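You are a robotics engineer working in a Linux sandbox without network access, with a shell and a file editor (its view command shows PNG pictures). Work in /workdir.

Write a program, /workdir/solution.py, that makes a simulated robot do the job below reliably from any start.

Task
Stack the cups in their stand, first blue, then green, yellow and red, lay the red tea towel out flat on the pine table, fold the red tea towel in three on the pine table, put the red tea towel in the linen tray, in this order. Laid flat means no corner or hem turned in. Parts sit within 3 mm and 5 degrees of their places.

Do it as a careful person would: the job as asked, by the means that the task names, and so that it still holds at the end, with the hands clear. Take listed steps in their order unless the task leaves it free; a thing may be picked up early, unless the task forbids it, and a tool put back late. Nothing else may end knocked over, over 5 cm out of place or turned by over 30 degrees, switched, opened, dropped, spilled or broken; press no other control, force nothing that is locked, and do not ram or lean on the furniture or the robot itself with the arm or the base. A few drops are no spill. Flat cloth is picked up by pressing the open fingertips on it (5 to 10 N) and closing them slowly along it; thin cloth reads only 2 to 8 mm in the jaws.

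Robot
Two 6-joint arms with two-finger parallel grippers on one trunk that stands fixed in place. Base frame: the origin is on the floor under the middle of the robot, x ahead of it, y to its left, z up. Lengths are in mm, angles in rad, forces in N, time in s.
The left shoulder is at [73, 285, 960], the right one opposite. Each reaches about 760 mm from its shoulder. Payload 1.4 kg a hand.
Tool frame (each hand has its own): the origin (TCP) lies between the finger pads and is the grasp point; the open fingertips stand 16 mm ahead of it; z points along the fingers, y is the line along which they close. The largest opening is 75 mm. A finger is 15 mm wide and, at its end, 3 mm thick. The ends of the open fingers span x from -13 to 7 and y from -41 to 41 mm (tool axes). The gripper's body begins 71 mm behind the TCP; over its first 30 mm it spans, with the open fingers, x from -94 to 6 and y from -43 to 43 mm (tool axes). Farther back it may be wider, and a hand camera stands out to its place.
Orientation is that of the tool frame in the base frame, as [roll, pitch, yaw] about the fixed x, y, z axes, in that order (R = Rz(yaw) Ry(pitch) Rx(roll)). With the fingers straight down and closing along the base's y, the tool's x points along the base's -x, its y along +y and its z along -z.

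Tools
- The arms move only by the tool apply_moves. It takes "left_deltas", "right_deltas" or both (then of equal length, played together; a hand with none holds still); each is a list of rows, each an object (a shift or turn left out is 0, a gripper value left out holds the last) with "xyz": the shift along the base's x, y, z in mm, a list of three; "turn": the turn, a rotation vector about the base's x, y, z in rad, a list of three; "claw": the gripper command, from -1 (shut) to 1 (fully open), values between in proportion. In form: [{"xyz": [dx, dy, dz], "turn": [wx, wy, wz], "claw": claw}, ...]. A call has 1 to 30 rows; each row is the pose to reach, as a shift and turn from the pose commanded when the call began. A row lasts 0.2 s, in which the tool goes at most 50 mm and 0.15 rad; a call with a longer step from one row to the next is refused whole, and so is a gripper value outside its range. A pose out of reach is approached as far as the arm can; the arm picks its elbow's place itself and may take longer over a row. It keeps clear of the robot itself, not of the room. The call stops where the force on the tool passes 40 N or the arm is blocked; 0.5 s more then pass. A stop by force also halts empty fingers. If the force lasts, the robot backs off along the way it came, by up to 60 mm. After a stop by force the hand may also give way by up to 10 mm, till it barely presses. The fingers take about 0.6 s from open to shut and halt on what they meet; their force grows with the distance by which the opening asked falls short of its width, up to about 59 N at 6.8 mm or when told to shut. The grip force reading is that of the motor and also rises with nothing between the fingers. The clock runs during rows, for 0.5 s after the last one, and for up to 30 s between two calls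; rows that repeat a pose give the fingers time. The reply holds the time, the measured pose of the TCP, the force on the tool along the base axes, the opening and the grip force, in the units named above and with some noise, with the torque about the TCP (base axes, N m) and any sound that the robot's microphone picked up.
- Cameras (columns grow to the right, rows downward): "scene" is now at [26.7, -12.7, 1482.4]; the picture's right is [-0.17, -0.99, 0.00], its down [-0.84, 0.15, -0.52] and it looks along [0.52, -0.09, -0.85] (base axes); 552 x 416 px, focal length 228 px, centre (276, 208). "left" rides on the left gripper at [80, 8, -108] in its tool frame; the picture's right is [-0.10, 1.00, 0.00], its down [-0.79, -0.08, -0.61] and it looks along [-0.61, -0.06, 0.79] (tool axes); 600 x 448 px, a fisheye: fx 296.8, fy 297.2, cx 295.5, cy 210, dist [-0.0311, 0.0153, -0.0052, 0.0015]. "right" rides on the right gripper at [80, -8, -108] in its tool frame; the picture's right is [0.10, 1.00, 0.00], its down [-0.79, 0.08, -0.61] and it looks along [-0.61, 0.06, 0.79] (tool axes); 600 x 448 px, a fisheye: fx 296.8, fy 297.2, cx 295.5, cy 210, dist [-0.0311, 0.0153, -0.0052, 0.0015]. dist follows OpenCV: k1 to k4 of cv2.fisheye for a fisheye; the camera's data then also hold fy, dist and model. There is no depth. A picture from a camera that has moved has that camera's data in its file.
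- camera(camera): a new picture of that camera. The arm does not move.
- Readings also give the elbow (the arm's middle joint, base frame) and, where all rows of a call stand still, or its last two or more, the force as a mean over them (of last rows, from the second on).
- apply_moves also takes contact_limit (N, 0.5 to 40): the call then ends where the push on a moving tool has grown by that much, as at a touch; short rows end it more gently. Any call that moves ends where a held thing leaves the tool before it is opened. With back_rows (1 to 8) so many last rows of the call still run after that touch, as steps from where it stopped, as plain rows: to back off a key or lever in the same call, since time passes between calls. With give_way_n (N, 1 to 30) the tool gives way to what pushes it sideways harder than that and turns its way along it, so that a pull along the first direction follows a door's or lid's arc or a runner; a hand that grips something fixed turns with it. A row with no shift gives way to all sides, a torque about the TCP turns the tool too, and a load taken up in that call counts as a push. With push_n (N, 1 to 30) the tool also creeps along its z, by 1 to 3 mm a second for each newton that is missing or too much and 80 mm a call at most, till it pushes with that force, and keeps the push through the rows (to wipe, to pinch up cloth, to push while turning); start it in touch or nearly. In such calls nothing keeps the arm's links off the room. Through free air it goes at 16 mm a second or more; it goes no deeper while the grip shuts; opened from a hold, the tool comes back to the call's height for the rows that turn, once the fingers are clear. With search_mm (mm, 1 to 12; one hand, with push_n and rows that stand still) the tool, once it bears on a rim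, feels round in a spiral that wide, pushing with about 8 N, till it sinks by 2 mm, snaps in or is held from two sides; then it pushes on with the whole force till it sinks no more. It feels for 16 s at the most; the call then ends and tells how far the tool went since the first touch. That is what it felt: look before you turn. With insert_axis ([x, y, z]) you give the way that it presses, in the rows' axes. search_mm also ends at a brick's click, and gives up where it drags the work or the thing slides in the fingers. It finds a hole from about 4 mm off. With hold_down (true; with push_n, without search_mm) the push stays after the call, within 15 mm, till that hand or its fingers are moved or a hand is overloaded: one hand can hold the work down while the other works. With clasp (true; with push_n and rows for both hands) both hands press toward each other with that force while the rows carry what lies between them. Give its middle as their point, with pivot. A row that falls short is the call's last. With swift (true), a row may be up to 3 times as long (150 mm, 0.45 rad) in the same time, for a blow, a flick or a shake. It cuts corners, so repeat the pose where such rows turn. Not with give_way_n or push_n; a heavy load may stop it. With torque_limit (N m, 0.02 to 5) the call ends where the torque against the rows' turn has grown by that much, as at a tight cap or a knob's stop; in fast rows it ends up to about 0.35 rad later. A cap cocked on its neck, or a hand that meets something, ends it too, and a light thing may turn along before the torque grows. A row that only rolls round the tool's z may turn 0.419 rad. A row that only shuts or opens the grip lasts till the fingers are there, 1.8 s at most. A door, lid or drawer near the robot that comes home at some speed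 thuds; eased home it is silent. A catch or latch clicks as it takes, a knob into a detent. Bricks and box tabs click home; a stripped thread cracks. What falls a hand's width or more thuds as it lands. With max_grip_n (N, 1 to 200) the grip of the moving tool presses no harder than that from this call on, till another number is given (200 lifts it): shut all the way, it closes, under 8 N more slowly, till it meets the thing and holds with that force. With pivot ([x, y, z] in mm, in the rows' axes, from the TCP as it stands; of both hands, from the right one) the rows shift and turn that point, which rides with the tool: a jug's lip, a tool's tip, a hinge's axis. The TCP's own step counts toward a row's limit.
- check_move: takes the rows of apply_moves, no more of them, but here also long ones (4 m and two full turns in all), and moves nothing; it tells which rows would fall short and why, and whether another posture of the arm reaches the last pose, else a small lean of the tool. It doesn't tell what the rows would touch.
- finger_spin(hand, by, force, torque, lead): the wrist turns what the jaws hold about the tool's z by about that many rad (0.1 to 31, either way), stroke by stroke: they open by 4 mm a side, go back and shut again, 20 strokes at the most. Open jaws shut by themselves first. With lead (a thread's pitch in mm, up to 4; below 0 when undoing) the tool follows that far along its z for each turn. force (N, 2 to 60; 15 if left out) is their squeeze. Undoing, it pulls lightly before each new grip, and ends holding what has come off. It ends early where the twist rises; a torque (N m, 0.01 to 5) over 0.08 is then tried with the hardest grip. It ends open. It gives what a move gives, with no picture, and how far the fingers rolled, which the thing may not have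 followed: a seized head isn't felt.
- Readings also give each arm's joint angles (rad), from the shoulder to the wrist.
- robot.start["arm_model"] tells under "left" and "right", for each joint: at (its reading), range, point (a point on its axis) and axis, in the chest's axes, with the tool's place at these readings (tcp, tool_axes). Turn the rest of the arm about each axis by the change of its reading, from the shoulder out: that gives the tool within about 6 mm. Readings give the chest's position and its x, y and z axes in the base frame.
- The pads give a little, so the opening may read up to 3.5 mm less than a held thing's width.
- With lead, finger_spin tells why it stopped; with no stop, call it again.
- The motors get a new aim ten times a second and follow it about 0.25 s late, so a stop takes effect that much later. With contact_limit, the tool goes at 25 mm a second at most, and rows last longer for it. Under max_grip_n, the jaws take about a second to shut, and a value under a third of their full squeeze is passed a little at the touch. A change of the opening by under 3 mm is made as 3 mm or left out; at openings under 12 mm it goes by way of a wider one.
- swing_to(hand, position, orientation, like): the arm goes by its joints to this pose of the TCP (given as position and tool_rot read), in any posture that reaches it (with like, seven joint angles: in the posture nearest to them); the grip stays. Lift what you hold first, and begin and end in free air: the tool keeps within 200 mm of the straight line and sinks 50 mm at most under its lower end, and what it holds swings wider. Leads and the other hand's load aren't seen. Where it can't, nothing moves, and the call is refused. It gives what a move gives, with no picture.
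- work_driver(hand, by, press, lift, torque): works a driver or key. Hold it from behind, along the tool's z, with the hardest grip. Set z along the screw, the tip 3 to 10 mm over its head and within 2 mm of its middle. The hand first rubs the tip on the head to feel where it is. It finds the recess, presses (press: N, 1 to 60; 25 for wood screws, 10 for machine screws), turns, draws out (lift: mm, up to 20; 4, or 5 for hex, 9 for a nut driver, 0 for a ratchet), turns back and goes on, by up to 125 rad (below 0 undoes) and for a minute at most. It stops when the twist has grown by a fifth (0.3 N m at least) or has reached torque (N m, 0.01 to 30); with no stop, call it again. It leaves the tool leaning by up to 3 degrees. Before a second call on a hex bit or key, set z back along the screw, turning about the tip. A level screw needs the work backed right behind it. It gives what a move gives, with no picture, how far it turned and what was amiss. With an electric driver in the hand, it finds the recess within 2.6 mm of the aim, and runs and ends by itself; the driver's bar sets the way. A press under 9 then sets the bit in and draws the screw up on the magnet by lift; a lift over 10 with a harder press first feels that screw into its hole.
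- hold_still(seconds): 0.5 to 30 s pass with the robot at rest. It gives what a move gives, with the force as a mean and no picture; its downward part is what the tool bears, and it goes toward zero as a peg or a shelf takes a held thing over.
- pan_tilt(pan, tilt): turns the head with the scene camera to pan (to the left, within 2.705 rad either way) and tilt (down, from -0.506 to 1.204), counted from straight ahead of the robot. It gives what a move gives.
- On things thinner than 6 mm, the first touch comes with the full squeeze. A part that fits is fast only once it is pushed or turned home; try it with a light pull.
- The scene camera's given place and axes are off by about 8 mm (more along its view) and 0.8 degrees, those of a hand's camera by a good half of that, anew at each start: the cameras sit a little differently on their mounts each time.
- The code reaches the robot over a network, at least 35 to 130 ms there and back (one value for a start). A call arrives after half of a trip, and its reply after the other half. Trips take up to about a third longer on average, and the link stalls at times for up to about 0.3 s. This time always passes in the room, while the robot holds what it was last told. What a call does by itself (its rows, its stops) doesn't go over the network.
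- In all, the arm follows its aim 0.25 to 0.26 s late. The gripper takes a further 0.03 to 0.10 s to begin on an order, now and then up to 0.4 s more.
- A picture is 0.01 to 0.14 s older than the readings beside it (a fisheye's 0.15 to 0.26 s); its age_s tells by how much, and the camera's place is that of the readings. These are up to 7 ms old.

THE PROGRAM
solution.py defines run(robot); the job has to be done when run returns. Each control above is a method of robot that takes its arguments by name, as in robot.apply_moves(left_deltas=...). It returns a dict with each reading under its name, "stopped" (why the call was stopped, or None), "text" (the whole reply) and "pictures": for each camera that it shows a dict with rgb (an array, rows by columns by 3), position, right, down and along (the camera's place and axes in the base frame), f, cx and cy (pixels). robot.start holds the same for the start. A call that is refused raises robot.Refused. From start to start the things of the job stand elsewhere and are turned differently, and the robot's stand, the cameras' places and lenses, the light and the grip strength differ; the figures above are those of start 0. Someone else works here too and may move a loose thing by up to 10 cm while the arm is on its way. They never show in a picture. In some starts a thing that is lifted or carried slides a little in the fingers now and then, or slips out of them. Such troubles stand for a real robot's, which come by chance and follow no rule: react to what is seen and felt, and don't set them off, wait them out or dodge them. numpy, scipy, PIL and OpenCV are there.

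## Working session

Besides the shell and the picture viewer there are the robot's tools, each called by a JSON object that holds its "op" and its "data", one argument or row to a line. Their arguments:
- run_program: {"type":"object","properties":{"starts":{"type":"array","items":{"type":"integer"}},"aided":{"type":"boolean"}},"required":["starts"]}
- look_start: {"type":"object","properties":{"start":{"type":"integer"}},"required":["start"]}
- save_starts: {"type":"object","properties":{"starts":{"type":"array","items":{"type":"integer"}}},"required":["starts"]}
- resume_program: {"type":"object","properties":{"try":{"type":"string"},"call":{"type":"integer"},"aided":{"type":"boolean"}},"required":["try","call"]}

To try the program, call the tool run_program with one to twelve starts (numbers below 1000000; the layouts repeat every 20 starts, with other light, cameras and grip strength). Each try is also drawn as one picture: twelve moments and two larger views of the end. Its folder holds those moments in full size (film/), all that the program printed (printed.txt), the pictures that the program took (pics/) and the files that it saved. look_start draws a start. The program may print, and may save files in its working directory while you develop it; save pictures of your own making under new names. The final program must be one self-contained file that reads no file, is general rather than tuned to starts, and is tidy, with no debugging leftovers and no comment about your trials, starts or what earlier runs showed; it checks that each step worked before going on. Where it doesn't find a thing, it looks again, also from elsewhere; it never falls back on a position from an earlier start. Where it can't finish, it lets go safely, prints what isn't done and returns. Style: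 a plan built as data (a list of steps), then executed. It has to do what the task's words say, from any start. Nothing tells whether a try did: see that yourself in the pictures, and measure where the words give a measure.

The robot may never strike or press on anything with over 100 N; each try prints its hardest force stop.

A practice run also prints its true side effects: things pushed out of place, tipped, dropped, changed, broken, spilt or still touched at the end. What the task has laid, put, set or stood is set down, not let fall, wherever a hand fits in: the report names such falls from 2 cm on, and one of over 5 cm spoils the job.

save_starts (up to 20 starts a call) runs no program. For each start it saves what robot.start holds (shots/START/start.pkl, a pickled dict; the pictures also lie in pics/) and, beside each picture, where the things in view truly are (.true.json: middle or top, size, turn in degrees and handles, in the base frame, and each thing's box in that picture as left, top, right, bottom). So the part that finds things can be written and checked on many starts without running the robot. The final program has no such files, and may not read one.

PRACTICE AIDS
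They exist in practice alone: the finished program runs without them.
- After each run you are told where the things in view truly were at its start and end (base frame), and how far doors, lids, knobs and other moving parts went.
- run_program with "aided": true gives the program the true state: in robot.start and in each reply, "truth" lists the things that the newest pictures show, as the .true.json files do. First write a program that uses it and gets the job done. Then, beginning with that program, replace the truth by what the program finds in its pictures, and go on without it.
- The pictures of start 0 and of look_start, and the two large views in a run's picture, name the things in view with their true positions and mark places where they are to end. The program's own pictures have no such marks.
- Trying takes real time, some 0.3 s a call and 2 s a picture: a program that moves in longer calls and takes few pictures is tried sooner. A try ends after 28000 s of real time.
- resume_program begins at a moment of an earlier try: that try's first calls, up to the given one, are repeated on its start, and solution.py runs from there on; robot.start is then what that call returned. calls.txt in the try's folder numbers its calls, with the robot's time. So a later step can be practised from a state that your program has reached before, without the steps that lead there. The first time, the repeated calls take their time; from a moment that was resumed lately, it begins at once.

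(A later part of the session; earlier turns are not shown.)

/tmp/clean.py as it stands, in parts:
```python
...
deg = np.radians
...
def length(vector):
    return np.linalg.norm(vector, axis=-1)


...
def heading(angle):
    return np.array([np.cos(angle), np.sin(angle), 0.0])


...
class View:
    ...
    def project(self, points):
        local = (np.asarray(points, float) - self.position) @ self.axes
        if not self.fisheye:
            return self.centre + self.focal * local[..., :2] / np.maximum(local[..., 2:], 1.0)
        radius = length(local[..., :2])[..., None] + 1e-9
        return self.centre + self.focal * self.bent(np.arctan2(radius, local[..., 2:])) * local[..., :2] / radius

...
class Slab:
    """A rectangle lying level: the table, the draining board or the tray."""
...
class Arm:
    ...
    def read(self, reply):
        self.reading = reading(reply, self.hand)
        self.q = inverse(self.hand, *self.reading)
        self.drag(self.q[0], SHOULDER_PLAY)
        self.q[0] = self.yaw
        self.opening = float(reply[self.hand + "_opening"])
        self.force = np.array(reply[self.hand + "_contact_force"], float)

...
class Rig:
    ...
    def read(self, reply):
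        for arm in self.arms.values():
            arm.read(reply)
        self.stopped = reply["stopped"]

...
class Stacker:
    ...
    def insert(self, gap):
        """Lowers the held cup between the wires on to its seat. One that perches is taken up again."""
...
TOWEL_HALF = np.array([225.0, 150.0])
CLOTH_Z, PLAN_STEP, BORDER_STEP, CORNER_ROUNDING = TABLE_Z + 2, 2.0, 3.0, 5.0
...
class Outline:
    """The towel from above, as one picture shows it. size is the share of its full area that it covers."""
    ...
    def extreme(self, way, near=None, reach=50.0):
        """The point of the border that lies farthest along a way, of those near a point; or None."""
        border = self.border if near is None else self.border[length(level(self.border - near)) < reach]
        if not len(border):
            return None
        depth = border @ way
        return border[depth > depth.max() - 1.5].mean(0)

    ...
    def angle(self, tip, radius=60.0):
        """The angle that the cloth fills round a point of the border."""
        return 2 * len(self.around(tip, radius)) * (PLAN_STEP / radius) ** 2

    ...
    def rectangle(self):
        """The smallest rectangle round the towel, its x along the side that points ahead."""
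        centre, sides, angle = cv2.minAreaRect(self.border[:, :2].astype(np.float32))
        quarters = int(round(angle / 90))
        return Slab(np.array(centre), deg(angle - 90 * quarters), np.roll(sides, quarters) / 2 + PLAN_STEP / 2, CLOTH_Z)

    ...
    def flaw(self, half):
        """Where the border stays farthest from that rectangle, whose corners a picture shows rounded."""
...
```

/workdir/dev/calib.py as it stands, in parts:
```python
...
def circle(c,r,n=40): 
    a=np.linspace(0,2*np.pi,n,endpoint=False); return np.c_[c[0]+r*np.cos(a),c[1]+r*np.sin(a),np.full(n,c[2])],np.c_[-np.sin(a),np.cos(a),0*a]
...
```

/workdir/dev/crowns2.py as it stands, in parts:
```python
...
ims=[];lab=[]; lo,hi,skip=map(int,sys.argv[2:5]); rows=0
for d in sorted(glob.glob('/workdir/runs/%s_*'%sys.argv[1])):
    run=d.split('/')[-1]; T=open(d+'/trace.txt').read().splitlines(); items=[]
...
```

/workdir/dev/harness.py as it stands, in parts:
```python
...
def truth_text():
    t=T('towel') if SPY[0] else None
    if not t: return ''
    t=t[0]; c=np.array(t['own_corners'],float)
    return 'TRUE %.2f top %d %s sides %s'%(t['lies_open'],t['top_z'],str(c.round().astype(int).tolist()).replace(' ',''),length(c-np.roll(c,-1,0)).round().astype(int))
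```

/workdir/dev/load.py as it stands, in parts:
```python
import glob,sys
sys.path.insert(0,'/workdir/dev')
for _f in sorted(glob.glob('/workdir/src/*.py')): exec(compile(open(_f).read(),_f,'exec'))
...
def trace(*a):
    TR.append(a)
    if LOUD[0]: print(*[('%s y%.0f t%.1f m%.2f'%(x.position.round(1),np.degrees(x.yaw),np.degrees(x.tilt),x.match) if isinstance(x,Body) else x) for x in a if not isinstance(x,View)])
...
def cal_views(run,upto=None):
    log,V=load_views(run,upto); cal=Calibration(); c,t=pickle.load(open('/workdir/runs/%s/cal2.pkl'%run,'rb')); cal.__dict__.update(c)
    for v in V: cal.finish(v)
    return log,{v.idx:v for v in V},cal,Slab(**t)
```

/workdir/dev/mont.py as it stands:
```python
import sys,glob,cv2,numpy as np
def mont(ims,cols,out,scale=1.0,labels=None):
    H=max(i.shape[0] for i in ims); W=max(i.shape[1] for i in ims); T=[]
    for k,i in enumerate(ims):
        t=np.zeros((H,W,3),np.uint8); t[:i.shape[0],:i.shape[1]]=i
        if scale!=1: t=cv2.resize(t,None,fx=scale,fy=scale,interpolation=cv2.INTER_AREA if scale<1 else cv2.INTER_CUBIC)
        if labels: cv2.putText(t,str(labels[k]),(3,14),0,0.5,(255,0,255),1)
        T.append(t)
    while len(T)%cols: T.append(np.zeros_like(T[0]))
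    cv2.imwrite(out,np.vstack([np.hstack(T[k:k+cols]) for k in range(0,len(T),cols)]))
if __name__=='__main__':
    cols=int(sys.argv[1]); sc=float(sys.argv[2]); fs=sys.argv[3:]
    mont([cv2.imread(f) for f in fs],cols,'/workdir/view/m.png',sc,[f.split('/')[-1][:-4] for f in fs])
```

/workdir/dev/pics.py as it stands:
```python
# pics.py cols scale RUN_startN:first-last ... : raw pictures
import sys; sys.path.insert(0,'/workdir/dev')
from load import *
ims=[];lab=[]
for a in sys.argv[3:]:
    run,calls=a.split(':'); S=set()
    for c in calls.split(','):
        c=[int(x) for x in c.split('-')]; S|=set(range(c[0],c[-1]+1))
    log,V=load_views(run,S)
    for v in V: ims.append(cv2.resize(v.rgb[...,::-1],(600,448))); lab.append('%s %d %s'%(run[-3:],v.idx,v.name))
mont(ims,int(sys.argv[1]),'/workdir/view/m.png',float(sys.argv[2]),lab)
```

View /workdir/view/m.png

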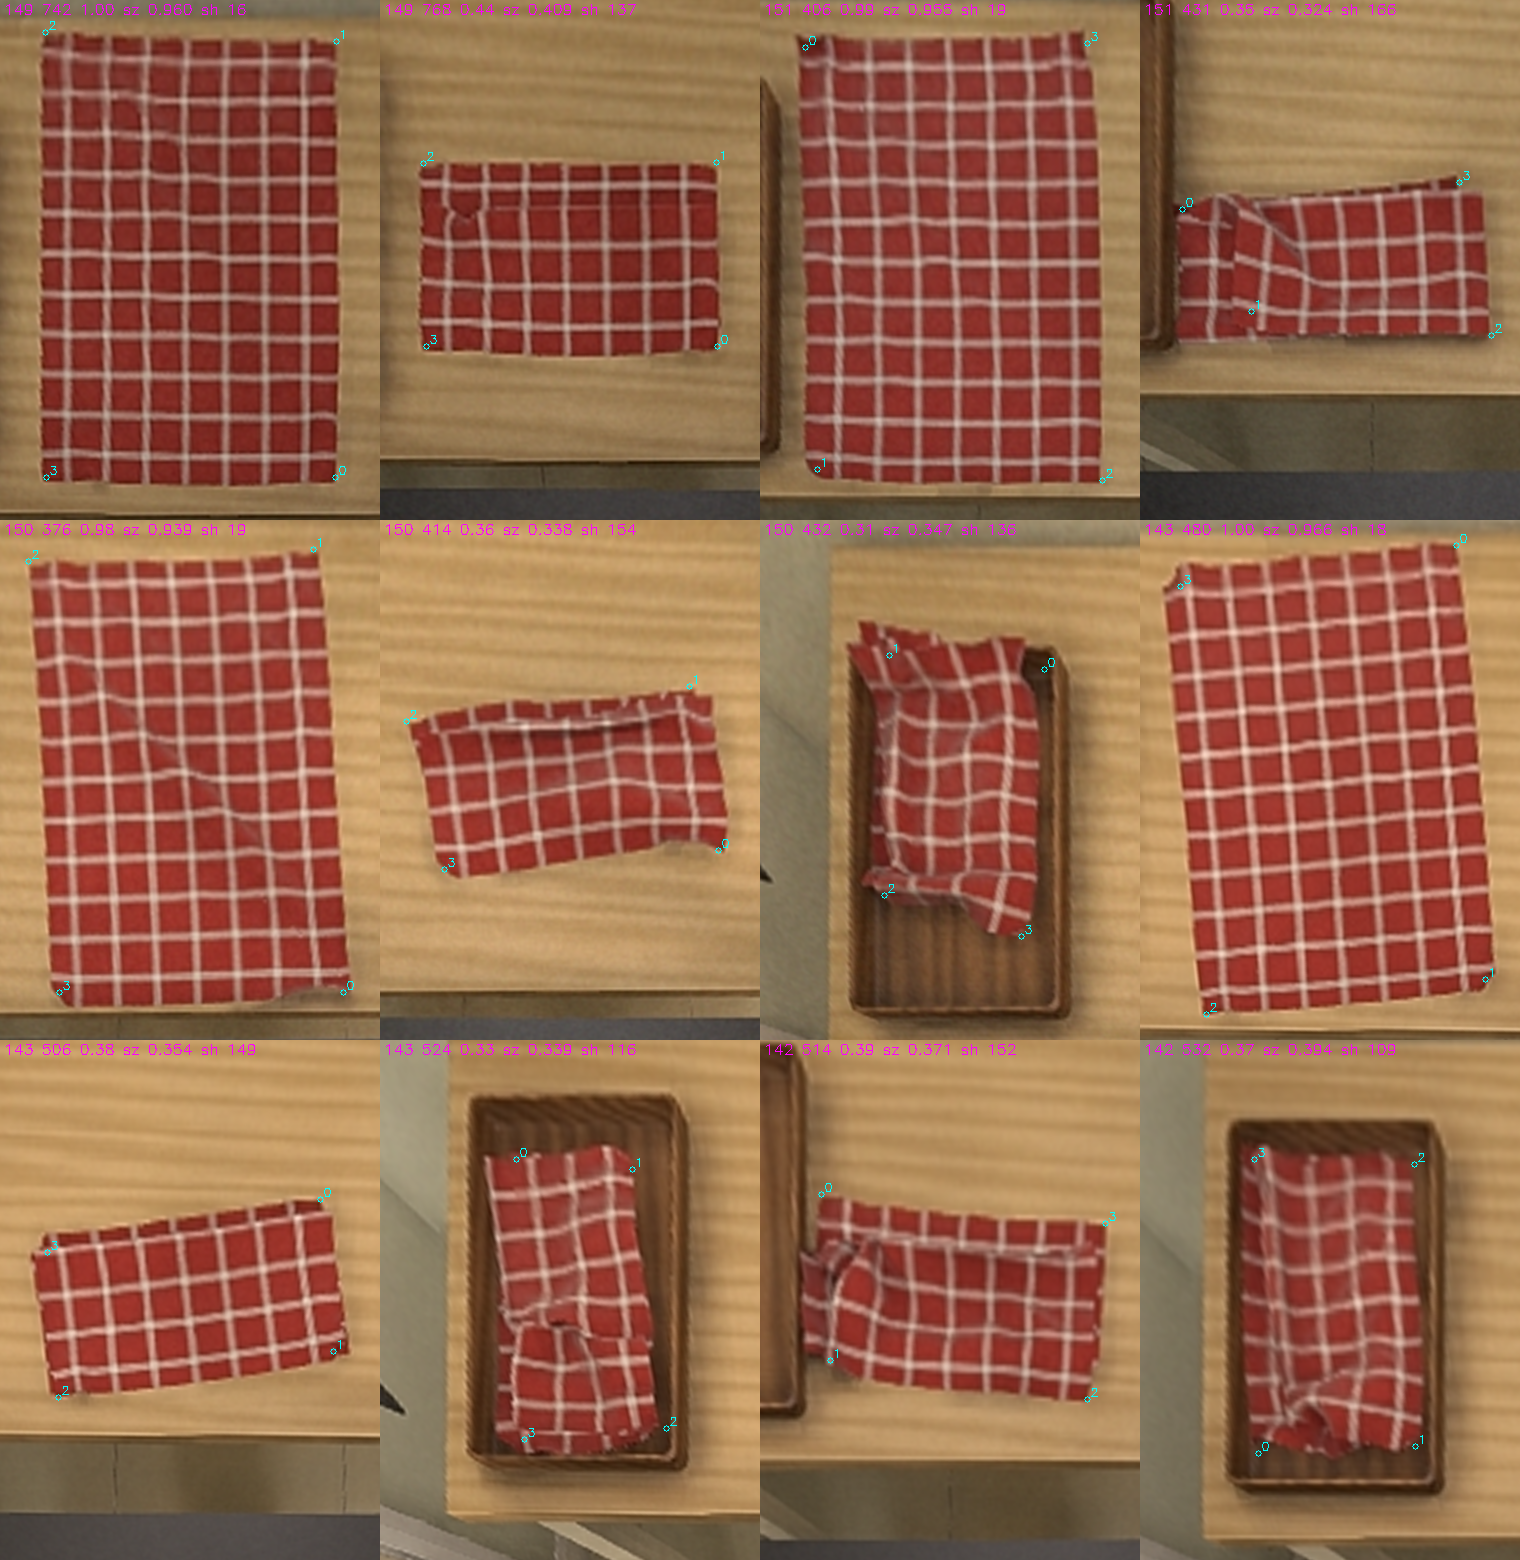

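```bash
cd /workdir; sed -n '/^406 /,/^432 /p' runs/039_start151/trace.txt | cut -c1-230; echo; sed -n '/^488 /,/^532 /p' runs/039_start142/trace.txt | cut -c1-230; echo;  sed -n '/^415 /,/^433 /p' runs/039_start150/trace.txt | cut -c1-230; python3 dev/pics.py 4 0.65 039_start151:409-428 039_start150:415-432
```

```text
406 892s tinge [669.7 -95.2 740. ] [0.52, 0.42, 0.9]
406 892s tinge [265.9  45.4 740. ] [0.0, 0.0, 0.0]
406 892s tinge [262.2 233.4 740. ] [0.0, 0.0, 0.0]
406 892s standspots [[-17.3  -2.    0. ]]
406 892s SURVEY 0.95 [449.9 298.5] 9.19 148.95 lane 168.0 TRUE 0.99 top 756 [[712,327,756],[290,315,752],[279,30,741],[716,45,756]] sides [422 285 438 282]
409 903s sharpen left [272.  327.5 742. ] [ 6.2 -7.6  0. ]
410 903s sharpen right [277.2  29.1 742. ] [-6.6 14.4  0. ]
413 909s pressed pos [433.4 294.7 762.7] err [3.8 1.6 0.3] rot [ 0.7 -1.   0.4] F [-0.2  0.   6.1] open 45.9 pos [419.2  70.3 765.3] err [-0.9 -2.6  1.9] rot [-0.7  0.1  0.1] F [ 1.2  1.2 10.6] open 45.9
414 911s pinched pos [431.8 296.6 762.1] err [ 2.2  3.5 -0.2] rot [ 1.3 -0.5 -0.1] F [-1.  -0.3  6.2] open 2.0 pos [417.3  70.7 764.9] err [-2.8 -2.3  1.5] rot [-1.   0.2  0.3] F [-0.8 -0.6 10.9] open 1.7
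415 914s PINCH left 46.0 9.0 False roll -79 lean 9 elbow 1.80 2.0
415 914s PINCH right 46.0 9.0 False roll -37 lean 18 elbow 1.04 2.0
418 919s sharpen left [467.4 330.9 742. ] [-21.3  21.9   0. ]
419 919s sharpen right [472.6  32.4 742. ] [ 4.7 47.5  0. ]
419 919s far TRUE 0.45 top 913 [[443,343,757],[274,263,809],[301,39,769],[463,66,756]] sides [194 229 165 278]
421 921s sharpen left [446.2 352.8 742. ] [ 3.6 -1.2  0. ]
422 921s sharpen right [472.6  32.4 742. ] [ 3.1 48.3  0. ]
422 921s far TRUE 0.44 top 859 [[442,343,757],[291,263,758],[312,38,741],[463,66,756]] sides [171 227 154 278]
424 924s sharpen left [449.8 351.6 742. ] [-4.7  0.7  0. ]
425 924s sharpen right [472.6  32.4 742. ] [-0.2 55.6  0. ]
425 924s far TRUE 0.39 top 809 [[442,343,757],[316,270,744],[306,32,741],[464,66,756]] sides [146 238 162 278]
426 926s laid pos [437.6 303.1 776.4] err [7.3 0.8 6.2] rot [ 0.1 -1.3 -0.3] F [-3.8 -0.9 -0.4] open 2.0 pos [445.8  77.  770.4] err [-2.8 -1.2 -1. ] rot [-0.   0.5  0.1] F [-5.  -3.   1.4] open 2.0
431 935s tinge [673.7 -95.2 740. ] [0.57, 0.49, 0.88]
431 935s tinge [345.9  53.3 740. ] [0.0, 0.0, 0.0]
431 935s tinge [326.2 241.3 740. ] [0.0, 0.0, 0.0]
431 935s standspots [[-13.3  -2.    0. ]]
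431 935s SURVEY 0.32 [158.2 316. ] 318.76 18.5 lane 168.0 TRUE 0.35 top 780 [[448,343,754],[346,274,744],[322,34,748],[475,66,753]] sides [124 241 156 278]
431 935s TROUBLE fold the towel in three the towel is not folded in three 
431 935s DONE clear the hands
432 935s tinge [673.7 -95.2 740. ] [0.62, 0.49, 0.88]

488 972s tinge [ 517.5 -184.   740. ] [0.38, 0.34, 0.53]
488 972s tinge [273.9 152.3 740. ] [0.0, 0.0, 0.0]
488 972s tinge [261.7 -31.7 740. ] [0.0, 0.0, 0.0]
488 972s standspots [[-8.9 -9.5  0. ]]
488 972s SURVEY 0.96 [448.3 298.9] 7.19 148.18 lane 64.0 TRUE 0.99 top 752 [[740,208,741],[306,216,752],[280,-67,741],[726,-83,741]] sides [434 284 446 291]
491 982s sharpen left [292.2 229.7 742. ] [ 1.2 -3.9  0. ]
492 982s sharpen right [276.7 -68.8 742. ] [-5.8  5.   0. ]
495 988s pressed pos [440.7 185.4 764.6] err [-1.3 -3.3  2.2] rot [-0.6  0.9  0.5] F [ 0.3 -0.5  9.3] open 46.0 pos [421.5 -41.6 764.7] err [-0.3 -0.3  2.1] rot [-0.2  0.4 -0.1] F [-0.3 -1.3 11.4] open 45.8
496 990s pinched pos [440.2 184.8 764.1] err [-1.8 -4.   1.8] rot [-0.7  1.1 -0.1] F [-2.5 -0.1  9.3] open 1.6 pos [419.7 -40.4 764.4] err [-2.   0.8  1.8] rot [-0.3  0.6 -0.1] F [-0.5  0.4 12.7] open 2.1
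497 992s PINCH left 46.0 9.0 False roll -96 lean 7 elbow 1.73 1.6
497 992s PINCH right 46.0 9.0 False roll -45 lean 6 elbow 1.34 2.1
500 997s sharpen left [477.8 220.1 742. ] [ 3.4 25.4  0. ]
501 997s sharpen right [462.3 -78.4 742. ] [17.3 35.1  0. ]
501 997s far TRUE 0.49 top 910 [[485,241,741],[240,184,796],[276,-55,770],[477,-45,741]] sides [257 243 203 286]
503 999s sharpen left [481.2 245.5 742. ] [5.  3.6 0. ]
504 999s sharpen right [479.6 -43.3 742. ] [-8.6 -0.8  0. ]
504 999s far TRUE 0.41 top 862 [[489,243,741],[296,224,759],[288,-38,741],[470,-45,741]] sides [195 263 182 289]
506 1001s sharpen left [486.2 249.1 742. ] [-1.3 -2.5  0. ]
507 1001s sharpen right [471.  -44.2 742. ] [-0.7  0.5  0. ]
507 1001s far TRUE 0.40 top 805 [[489,243,741],[314,227,752],[288,-29,741],[470,-45,741]] sides [176 258 183 289]
508 1004s laid pos [463.8 216.1 790.7] err [-0.7 -4.3  0.6] rot [-0.7  0.1  0.2] F [-3.2 -0.7  0.5] open 1.6 pos [453.8  -6.9 771.9] err [0.9 6.3 1. ] rot [ 1.3 -0.5 -0.1] F [0.8 1.6 2. ] open 2.1
514 1016s tinge [ 517.5 -184.   740. ] [0.37, 0.31, 0.55]
514 1016s tinge [285.7  -7.7 740. ] [0.0, 0.0, 0.0]
514 1016s tinge [357.7 -15.8 740. ] [0.0, 0.0, 0.0]
514 1016s standspots [[-8.9 -9.5  0. ]]
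514 1016s SURVEY 0.37 [180.5 307.7] 269.59 14.45 lane 64.0 TRUE 0.39 top 778 [[529,233,741],[363,224,762],[324,-33,741],[500,-51,741]] sides [168 261 177 285]
514 1016s DONE fold the towel in three
515 1016s tinge [ 517.5 -184.   740. ] [0.39, 0.36, 0.55]
515 1016s tinge [285.7  -7.7 740. ] [0.0, 0.0, 0.0]
515 1016s tinge [357.7 -15.8 740. ] [0.0, 0.0, 0.0]
515 1016s standspots [[-8.9 -9.5  0. ]]
515 1016s SURVEY 0.37 [180.4 307.7] 268.94 14.42 lane 64.0 TRUE 0.39 top 778 [[529,233,741],[363,224,762],[324,-33,741],[500,-51,741]] sides [168 261 177 285]
515 1016s TRAY 294.04 [180.4 307.7] [ -56.8 -245.6]
517 1024s sharpen left [529.4 248.  742. ] [ -4. -20.   0.]
520 1030s pressed pos [448.7 191.9 765.1] err [ 1.5 -0.4  3.1] rot [-0.  -0.2  0.1] F [-0.9 -0.5 16.9] open 74.6
521 1033s pinched pos [450.6 192.  765. ] err [ 3.5 -0.3  3. ] rot [ 0.2 -0.4  0.1] F [-2.7  1.1 17.7] open 4.4
522 1034s PINCH left 75.0 14.0 False roll -10 lean 1 elbow 1.36 4.4
524 1038s tinge [ 517.5 -184.   740. ] [0.35, 0.31, 0.51]
524 1038s tinge [513.8 120.1 740. ] [0.0, 0.0, 0.0]
524 1038s tinge [445.8 132.1 740. ] [0.0, 0.0, 0.0]
524 1038s standspots [[-8.9 -9.5  0. ]]
528 1052s smooth pos [436.4 364.2 774.1] err [9.7 2.1 6.1] rot [ 0.3 -1.9  0.3] F [-1.8  0.1  4.7] open 4.2
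529 1054s smoothed pos [393.9 367.3 775.5] err [15.9  5.2  7.5] rot [ 0.8 -3.6  0.3] F [3.7 0.  5.6] open 74.9
532 1060s tinge [ 517.5 -184.   740. ] [0.37, 0.3, 0.56]

415 790s tinge [ 598. -219.  740.] [0.31, 0.22, 0.84]
415 790s tinge [361.5 116.7 740. ] [0.0, 0.0, 0.0]
415 790s tinge [301.7  -7.4 740. ] [0.0, 0.0, 0.0]
415 790s standspots [[-13.5  -0.5   0. ]]
415 790s SURVEY 0.34 [168.2 303.2] 293.37 14.21 lane 76.0 TRUE 0.36 top 766 [[351,-123,742],[515,-94,741],[480,189,741],[332,151,753]] sides [167 285 153 275]
415 790s TRAY 424.46 [168.2 303.2] [  -7.1 -368.9]
417 796s sharpen left [487.3 186.4 742. ] [-9.4 -2.4  0. ]
420 800s pressed pos [416.8 132.8 765. ] err [ 1.5 -0.1  3. ] rot [-0.   0.1  0. ] F [-1.4  2.4 17.5] open 74.5
421 802s pinched pos [421.  117.7 764.9] err [  5.7 -15.2   2.9] rot [-3.3 -1.   0.4] F [-0.5 -1.  17.1] open 8.6
422 804s PINCH left 75.0 14.0 False roll -26 lean 1 elbow 1.49 4.4
424 808s tinge [ 598. -219.  740.] [0.25, 0.21, 0.85]
424 808s tinge [469.7 -23.2 740. ] [0.0, 0.0, 0.0]
424 808s tinge [421.7 -23.3 740. ] [0.0, 0.0, 0.0]
424 808s standspots [[-13.5  -0.5   0. ]]
428 823s smooth pos [386.4 415.  773.9] err [9.8 3.9 5.9] rot [ 0.4 -1.8  0. ] F [ 0.8 -1.   8.3] open 4.4
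429 824s smoothed pos [350.2 422.  775.4] err [22.5 10.7  7.4] rot [ 1.7 -4.2  0.6] F [ 4.1 -0.2  4.4] open 74.8
432 830s tinge [ 598. -219.  740.] [0.33, 0.23, 0.9]
432 830s tinge [469.2 364.8 740. ] [0.0, 0.0, 0.0]
432 830s tinge [281.3 284.6 740. ] [0.0, 0.0, 0.0]
432 830s standspots [[-13.5  -0.5   0. ]]
432 830s SURVEY 0.35 [320.8 187. ] 53.07 84.43 lane 76.0 TRUE 0.31 top 796 [[584,323,784],[598,478,787],[358,483,747],[317,346,755]] sides [156 243 143 270]
432 830s TRAY 25.3 [187.  320.8] [49.3 19.2]
432 830s TROUBLE put the towel in the tray the towel does not lie folded in the tray 
432 830s DONE clear the hands
433 830s tinge [ 598. -219.  740.] [0.34, 0.25, 0.87]
```

View /workdir/view/m.png

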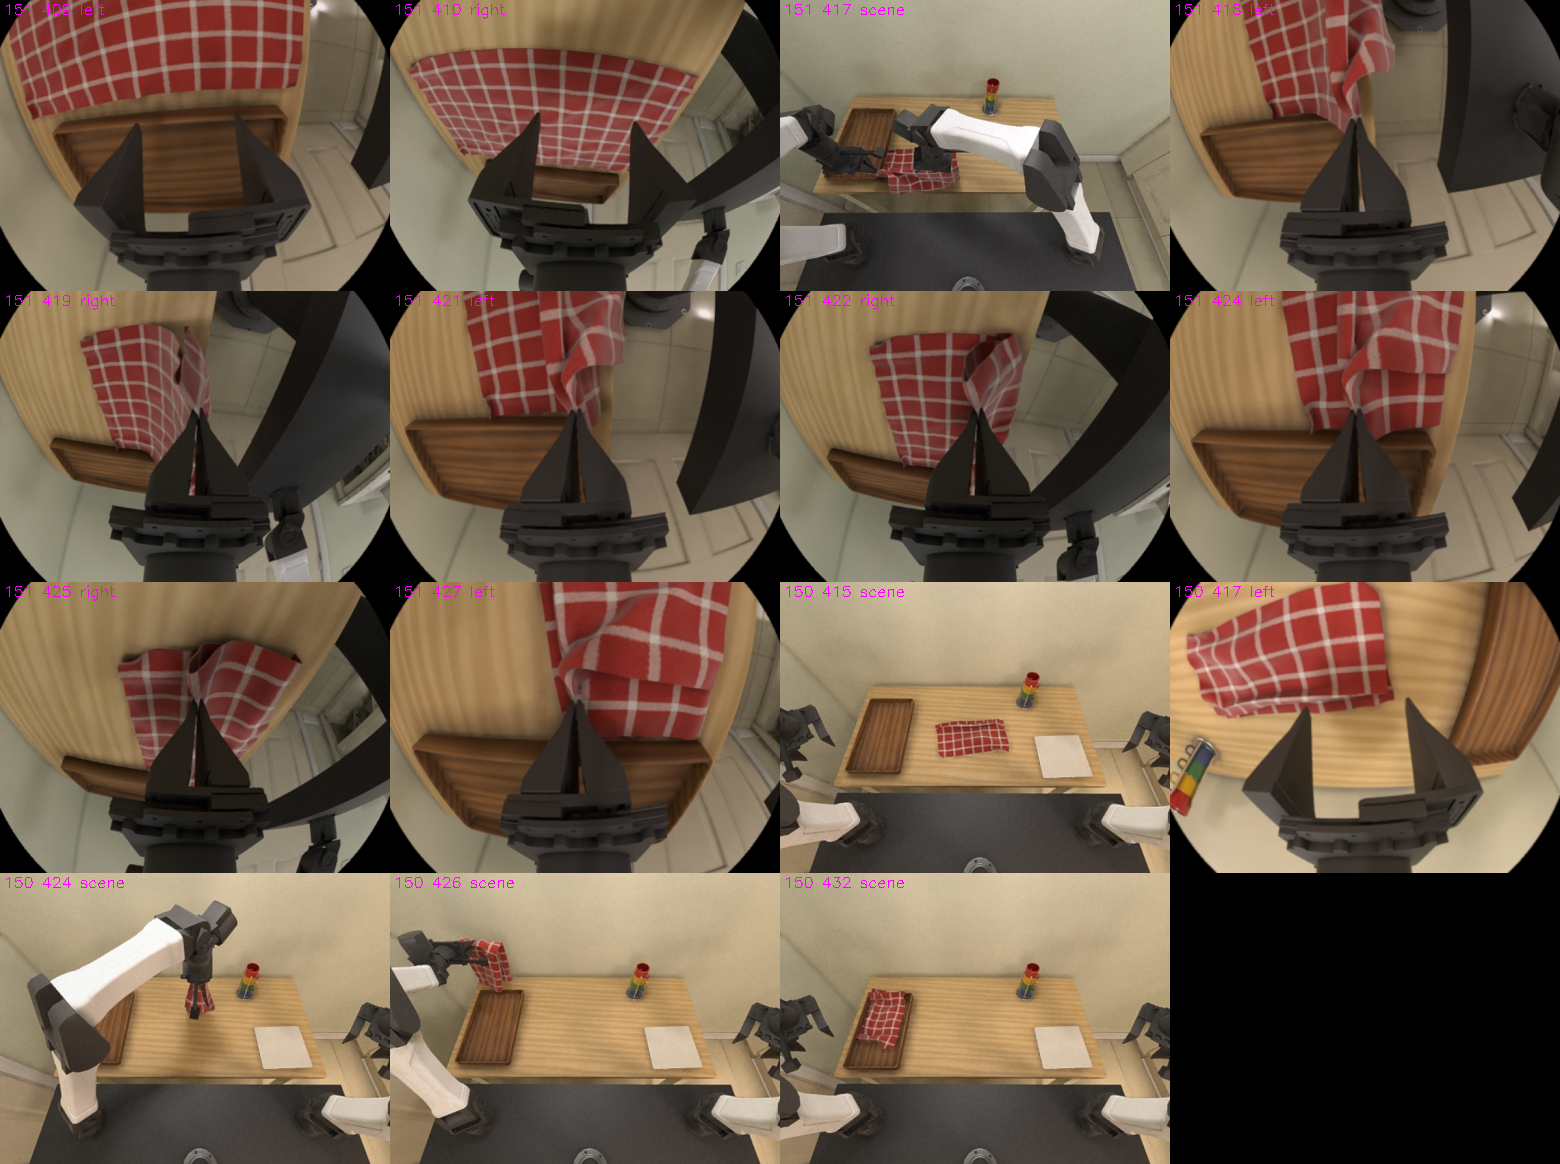

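```bash
cd /workdir; python3 dev/crowns.py 039
```

```text
(no output)
```

View /workdir/view/m.png

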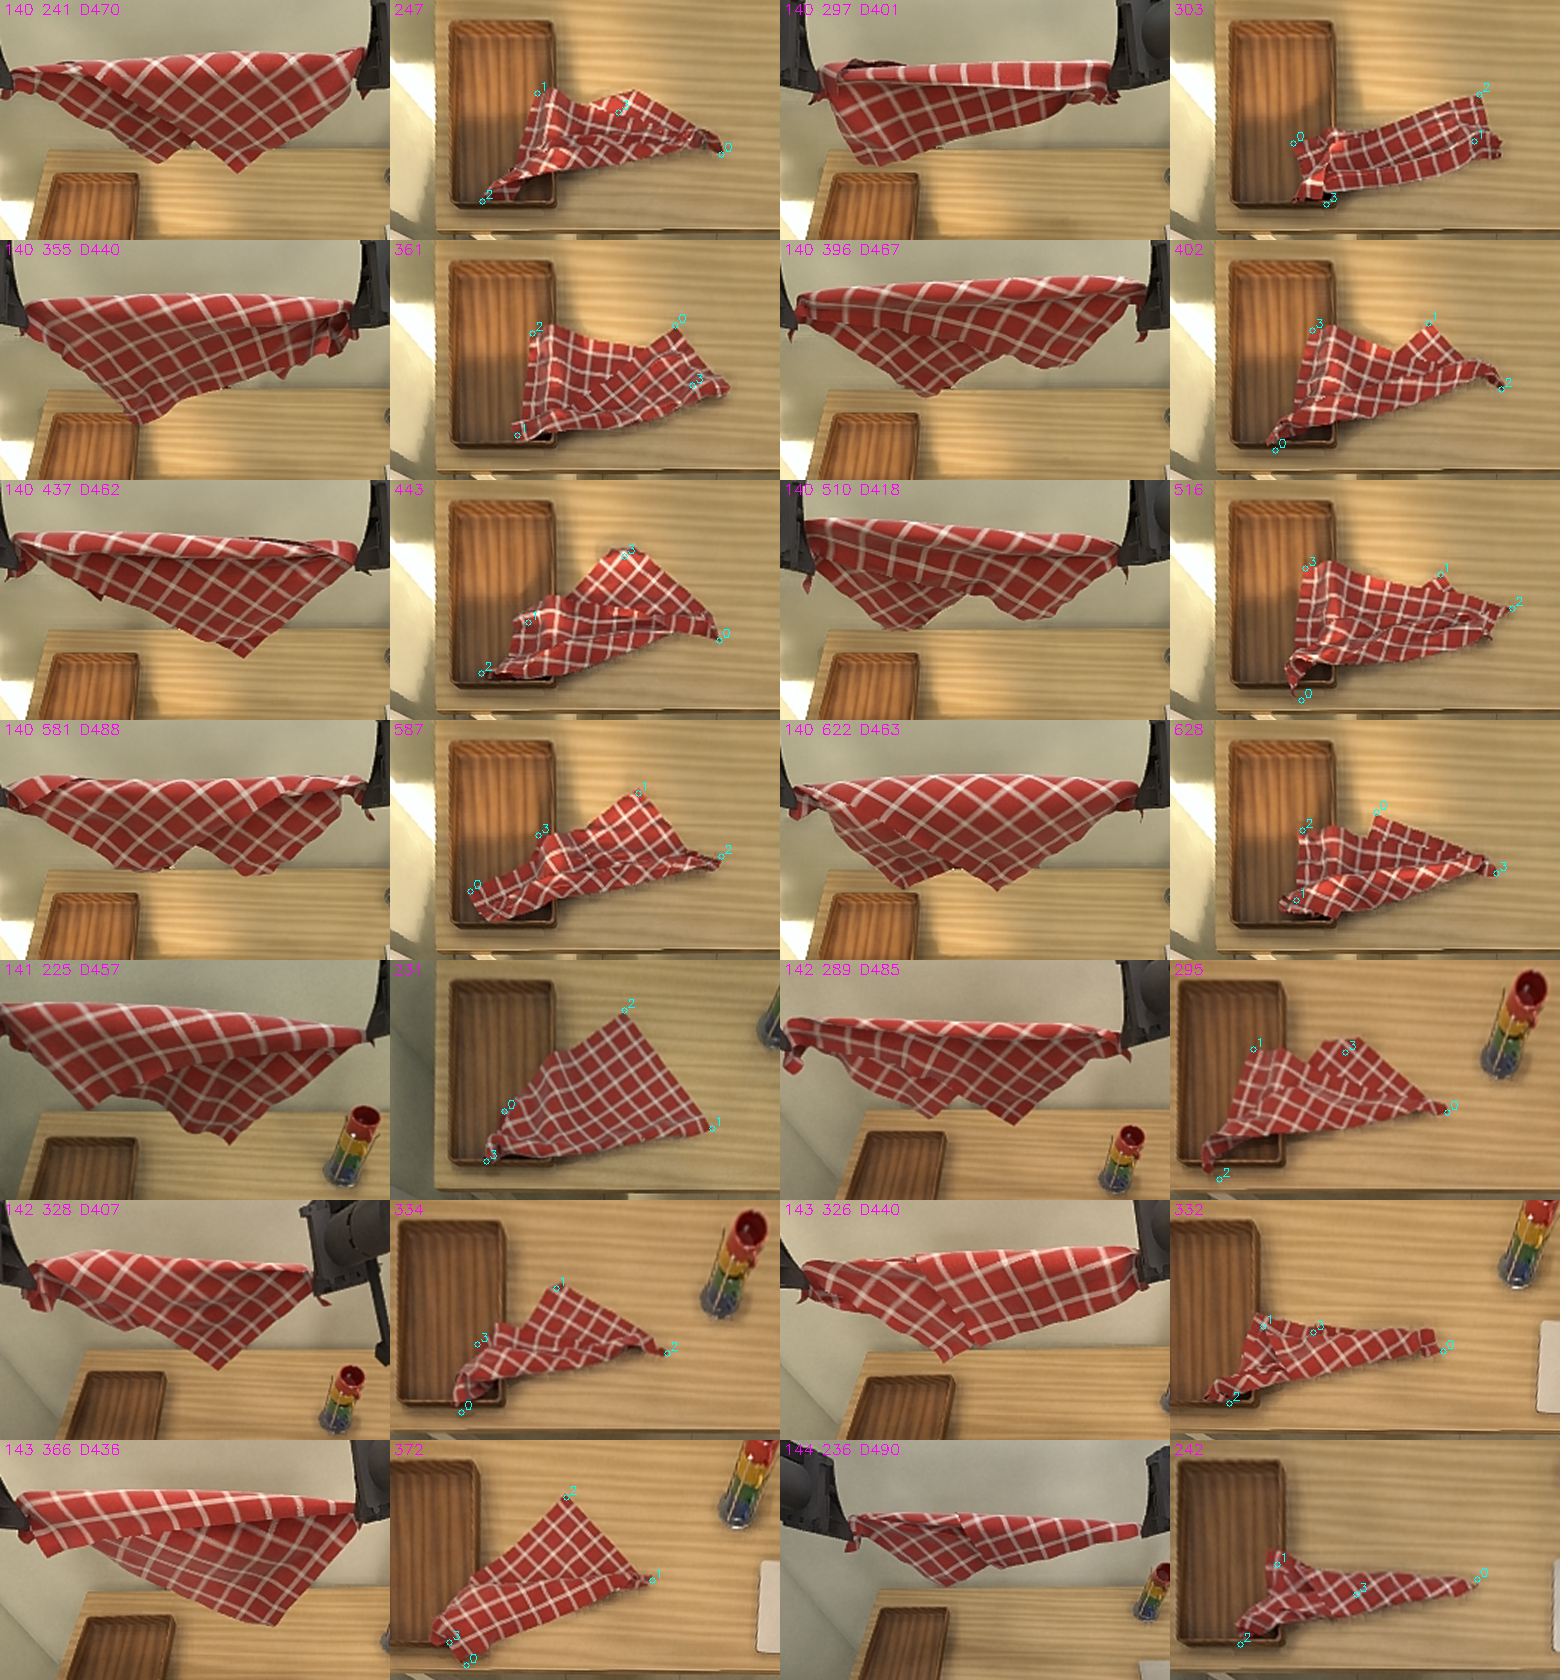

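```bash
cd /workdir; cat > dev/rejected.py <<'E'
# rejected.py RUN [skip]: outlines whose end was rejected, with the tips that a peak finder takes
import sys,re; sys.path.insert(0,'/workdir/dev')
from load import *
ims=[];lab=[]; skip=int(sys.argv[2]) if len(sys.argv)>2 else 0
for d in sorted(glob.glob('/workdir/runs/%s_*'%sys.argv[1])):
    run=d.split('/')[-1]; L=[l.split() for l in open(d+'/trace.txt').read().splitlines()]; items=[]
    for i,p in enumerate(L):
        if len(p)>3 and p[2]=='end' and L[i+1][2:4]==['DO','crown']: items.append((int(p[0]),deg(float(p[3]))))
    if not items: continue
    log,V,cal,table=cal_views(run,{n for n,_ in items})
    for b,facing in items:
        v=V[b]; o=Outline(v,Slab(table.centre,table.yaw,table.half+30,CLOTH_Z)); c=o.rectangle().centre
        ys=np.arange(c[1]+300,c[1]-300,-2.); xs=np.arange(c[0]+270,c[0]-270,-2.)
        g=np.dstack([*np.meshgrid(xs,ys,indexing='ij'),np.full((len(xs),len(ys)),742.)]); px=v.project(g).astype(np.float32)
        im=cv2.remap(v.rgb[...,::-1],px[...,0],px[...,1],cv2.INTER_CUBIC).copy(); t=[t for t in v.truth or [] if 'towel' in t['name']]
        P=lambda c:(int((ys[0]-c[1])/2),int((xs[0]-c[0])/2))
        for k,c in enumerate(t[0]['own_corners'] if t else []):
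            p=P(c); cv2.circle(im,p,3,(255,255,0),1); cv2.putText(im,str(k),(p[0]+3,p[1]-3),0,0.4,(255,255,0),1)
        one=o.extreme(heading(facing-deg(45))); depth=o.border@heading(facing+deg(45))
        peaks=o.border[depth==ndimage.maximum_filter1d(depth,21,mode='wrap')]
        peaks=[p for p in peaks if 150<length(p-one)<325]; s=''
        cv2.circle(im,P(one),6,(0,255,0),1)
        if peaks:
            two=max(peaks,key=lambda p:p@heading(facing+deg(45))); cv2.circle(im,P(two),6,(0,255,0),1); s='%.0f a%.0f %.0f'%(length(two-one),np.degrees(o.angle(one)),np.degrees(o.angle(two)))
        ims.append(im); lab.append('%s %d %.2f %s'%(run[-3:],b,o.size,s))
print(len(ims)); mont(ims[skip:skip+30],5,'/workdir/view/m.png',1,lab[skip:skip+30])
E
python3 dev/rejected.py 039
```

```text
19
```

View /workdir/view/m.png

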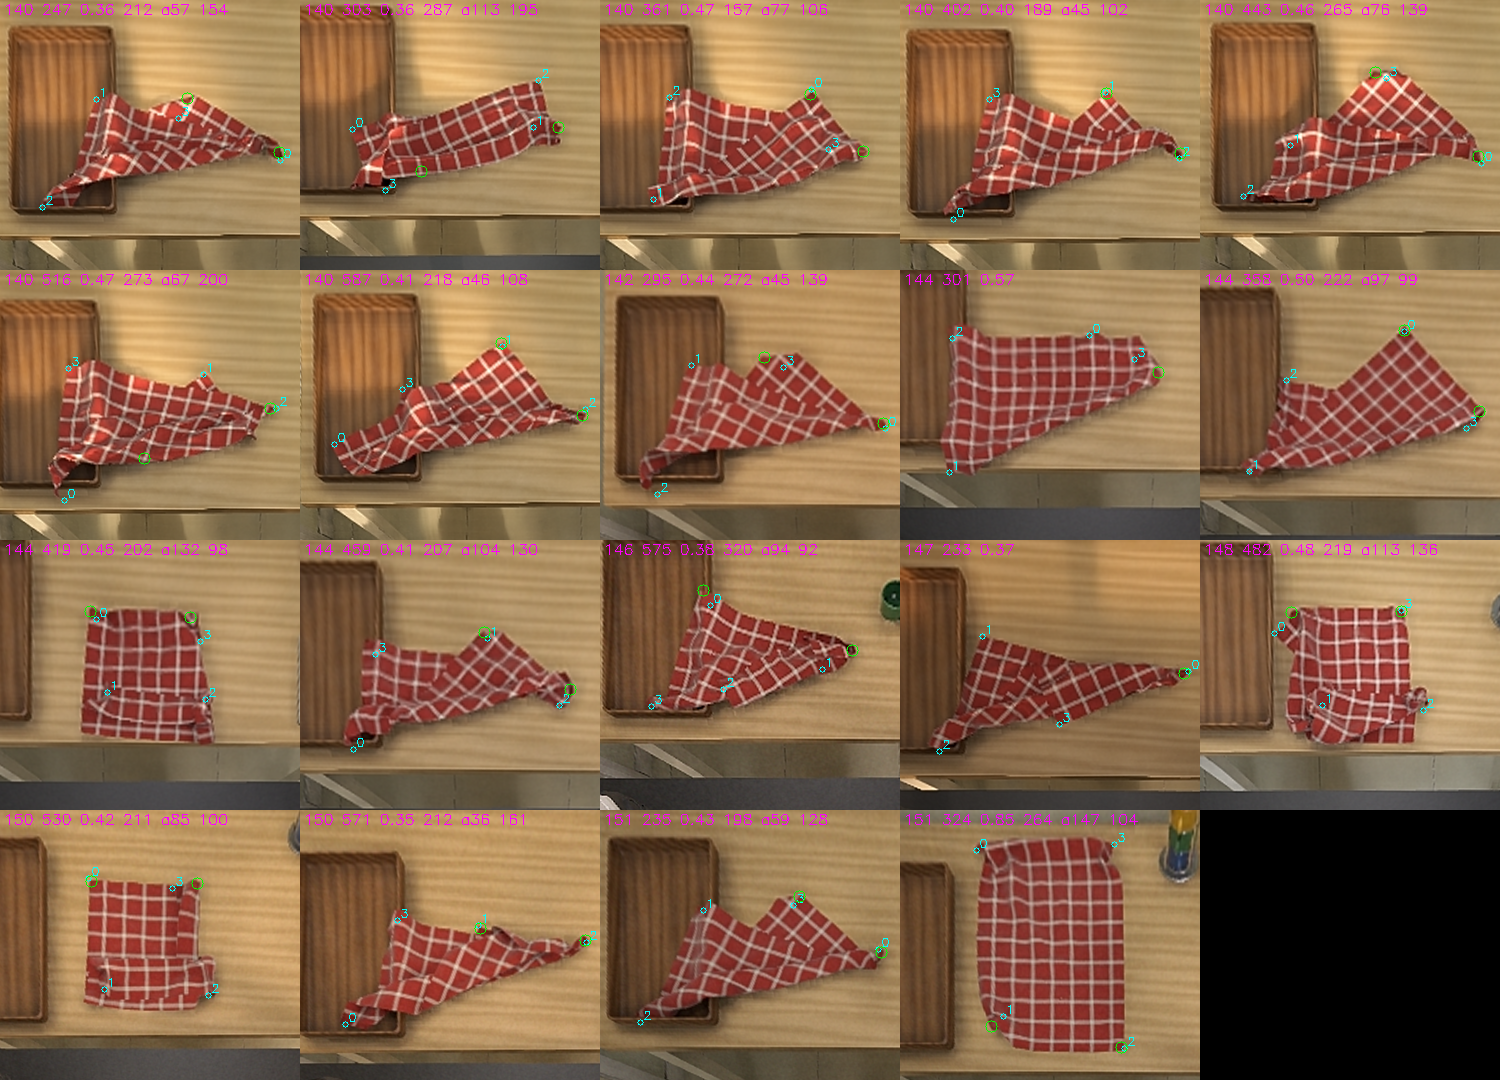

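```bash
cd /workdir; cat > dev/aways.py <<'E'
# aways.py RUN [skip]: the towel after each lay-out or mend
import sys,re; sys.path.insert(0,'/workdir/dev')
from load import *
ims=[];lab=[]; skip=int(sys.argv[2]) if len(sys.argv)>2 else 0; kinds=sys.argv[3:] or ['away']
for d in sorted(glob.glob('/workdir/runs/%s_*'%sys.argv[1])):
    run=d.split('/')[-1]; L=[l.split() for l in open(d+'/trace.txt').read().splitlines()]; items=[]; want=None
    for i,p in enumerate(L):
        if len(p)>3 and p[2]=='DO': want=p[3]
        if len(p)>3 and p[2]=='SURVEY' and want in kinds:
            if float(p[3])>0.7: items.append((int(p[0]),want))
            want=None
    if not items: continue
    log,V,cal,table=cal_views(run,{n for n,_ in items})
    for b,kind in items:
        v=V[b]; o=Outline(v,Slab(table.centre,table.yaw,table.half+30,CLOTH_Z)); c=o.rectangle().centre; s=1.4
        ys=np.arange(c[1]+182,c[1]-182,-s); xs=np.arange(c[0]+259,c[0]-259,-s)
        g=np.dstack([*np.meshgrid(xs,ys,indexing='ij'),np.full((len(xs),len(ys)),742.)]); px=v.project(g).astype(np.float32)
        im=cv2.remap(v.rgb[...,::-1],px[...,0],px[...,1],cv2.INTER_CUBIC).copy(); t=[t for t in v.truth or [] if 'towel' in t['name']]
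        P=lambda c:(int((ys[0]-c[1])/s),int((xs[0]-c[0])/s))
        for k,c in enumerate(t[0]['own_corners'] if t else []):
            p=P(c); cv2.circle(im,p,3,(255,255,0),1); cv2.putText(im,'%d'%(c[2]-741),(p[0]+3,p[1]-3),0,0.4,(255,255,0),1)
        f=o.flaw(TOWEL_HALF); cv2.circle(im,P(f.place),6,(0,255,0),1)
        ims.append(im); lab.append('%s %d %s %.2f f%.1f'%(run[-3:],b,kind[0],t[0]['lies_open'] if t else o.size,f.gap))
print(len(ims)); mont(ims[skip:skip+24],6,'/workdir/view/m.png',1,lab[skip:skip+24])
E
python3 dev/aways.py 039
```

```text
19
```

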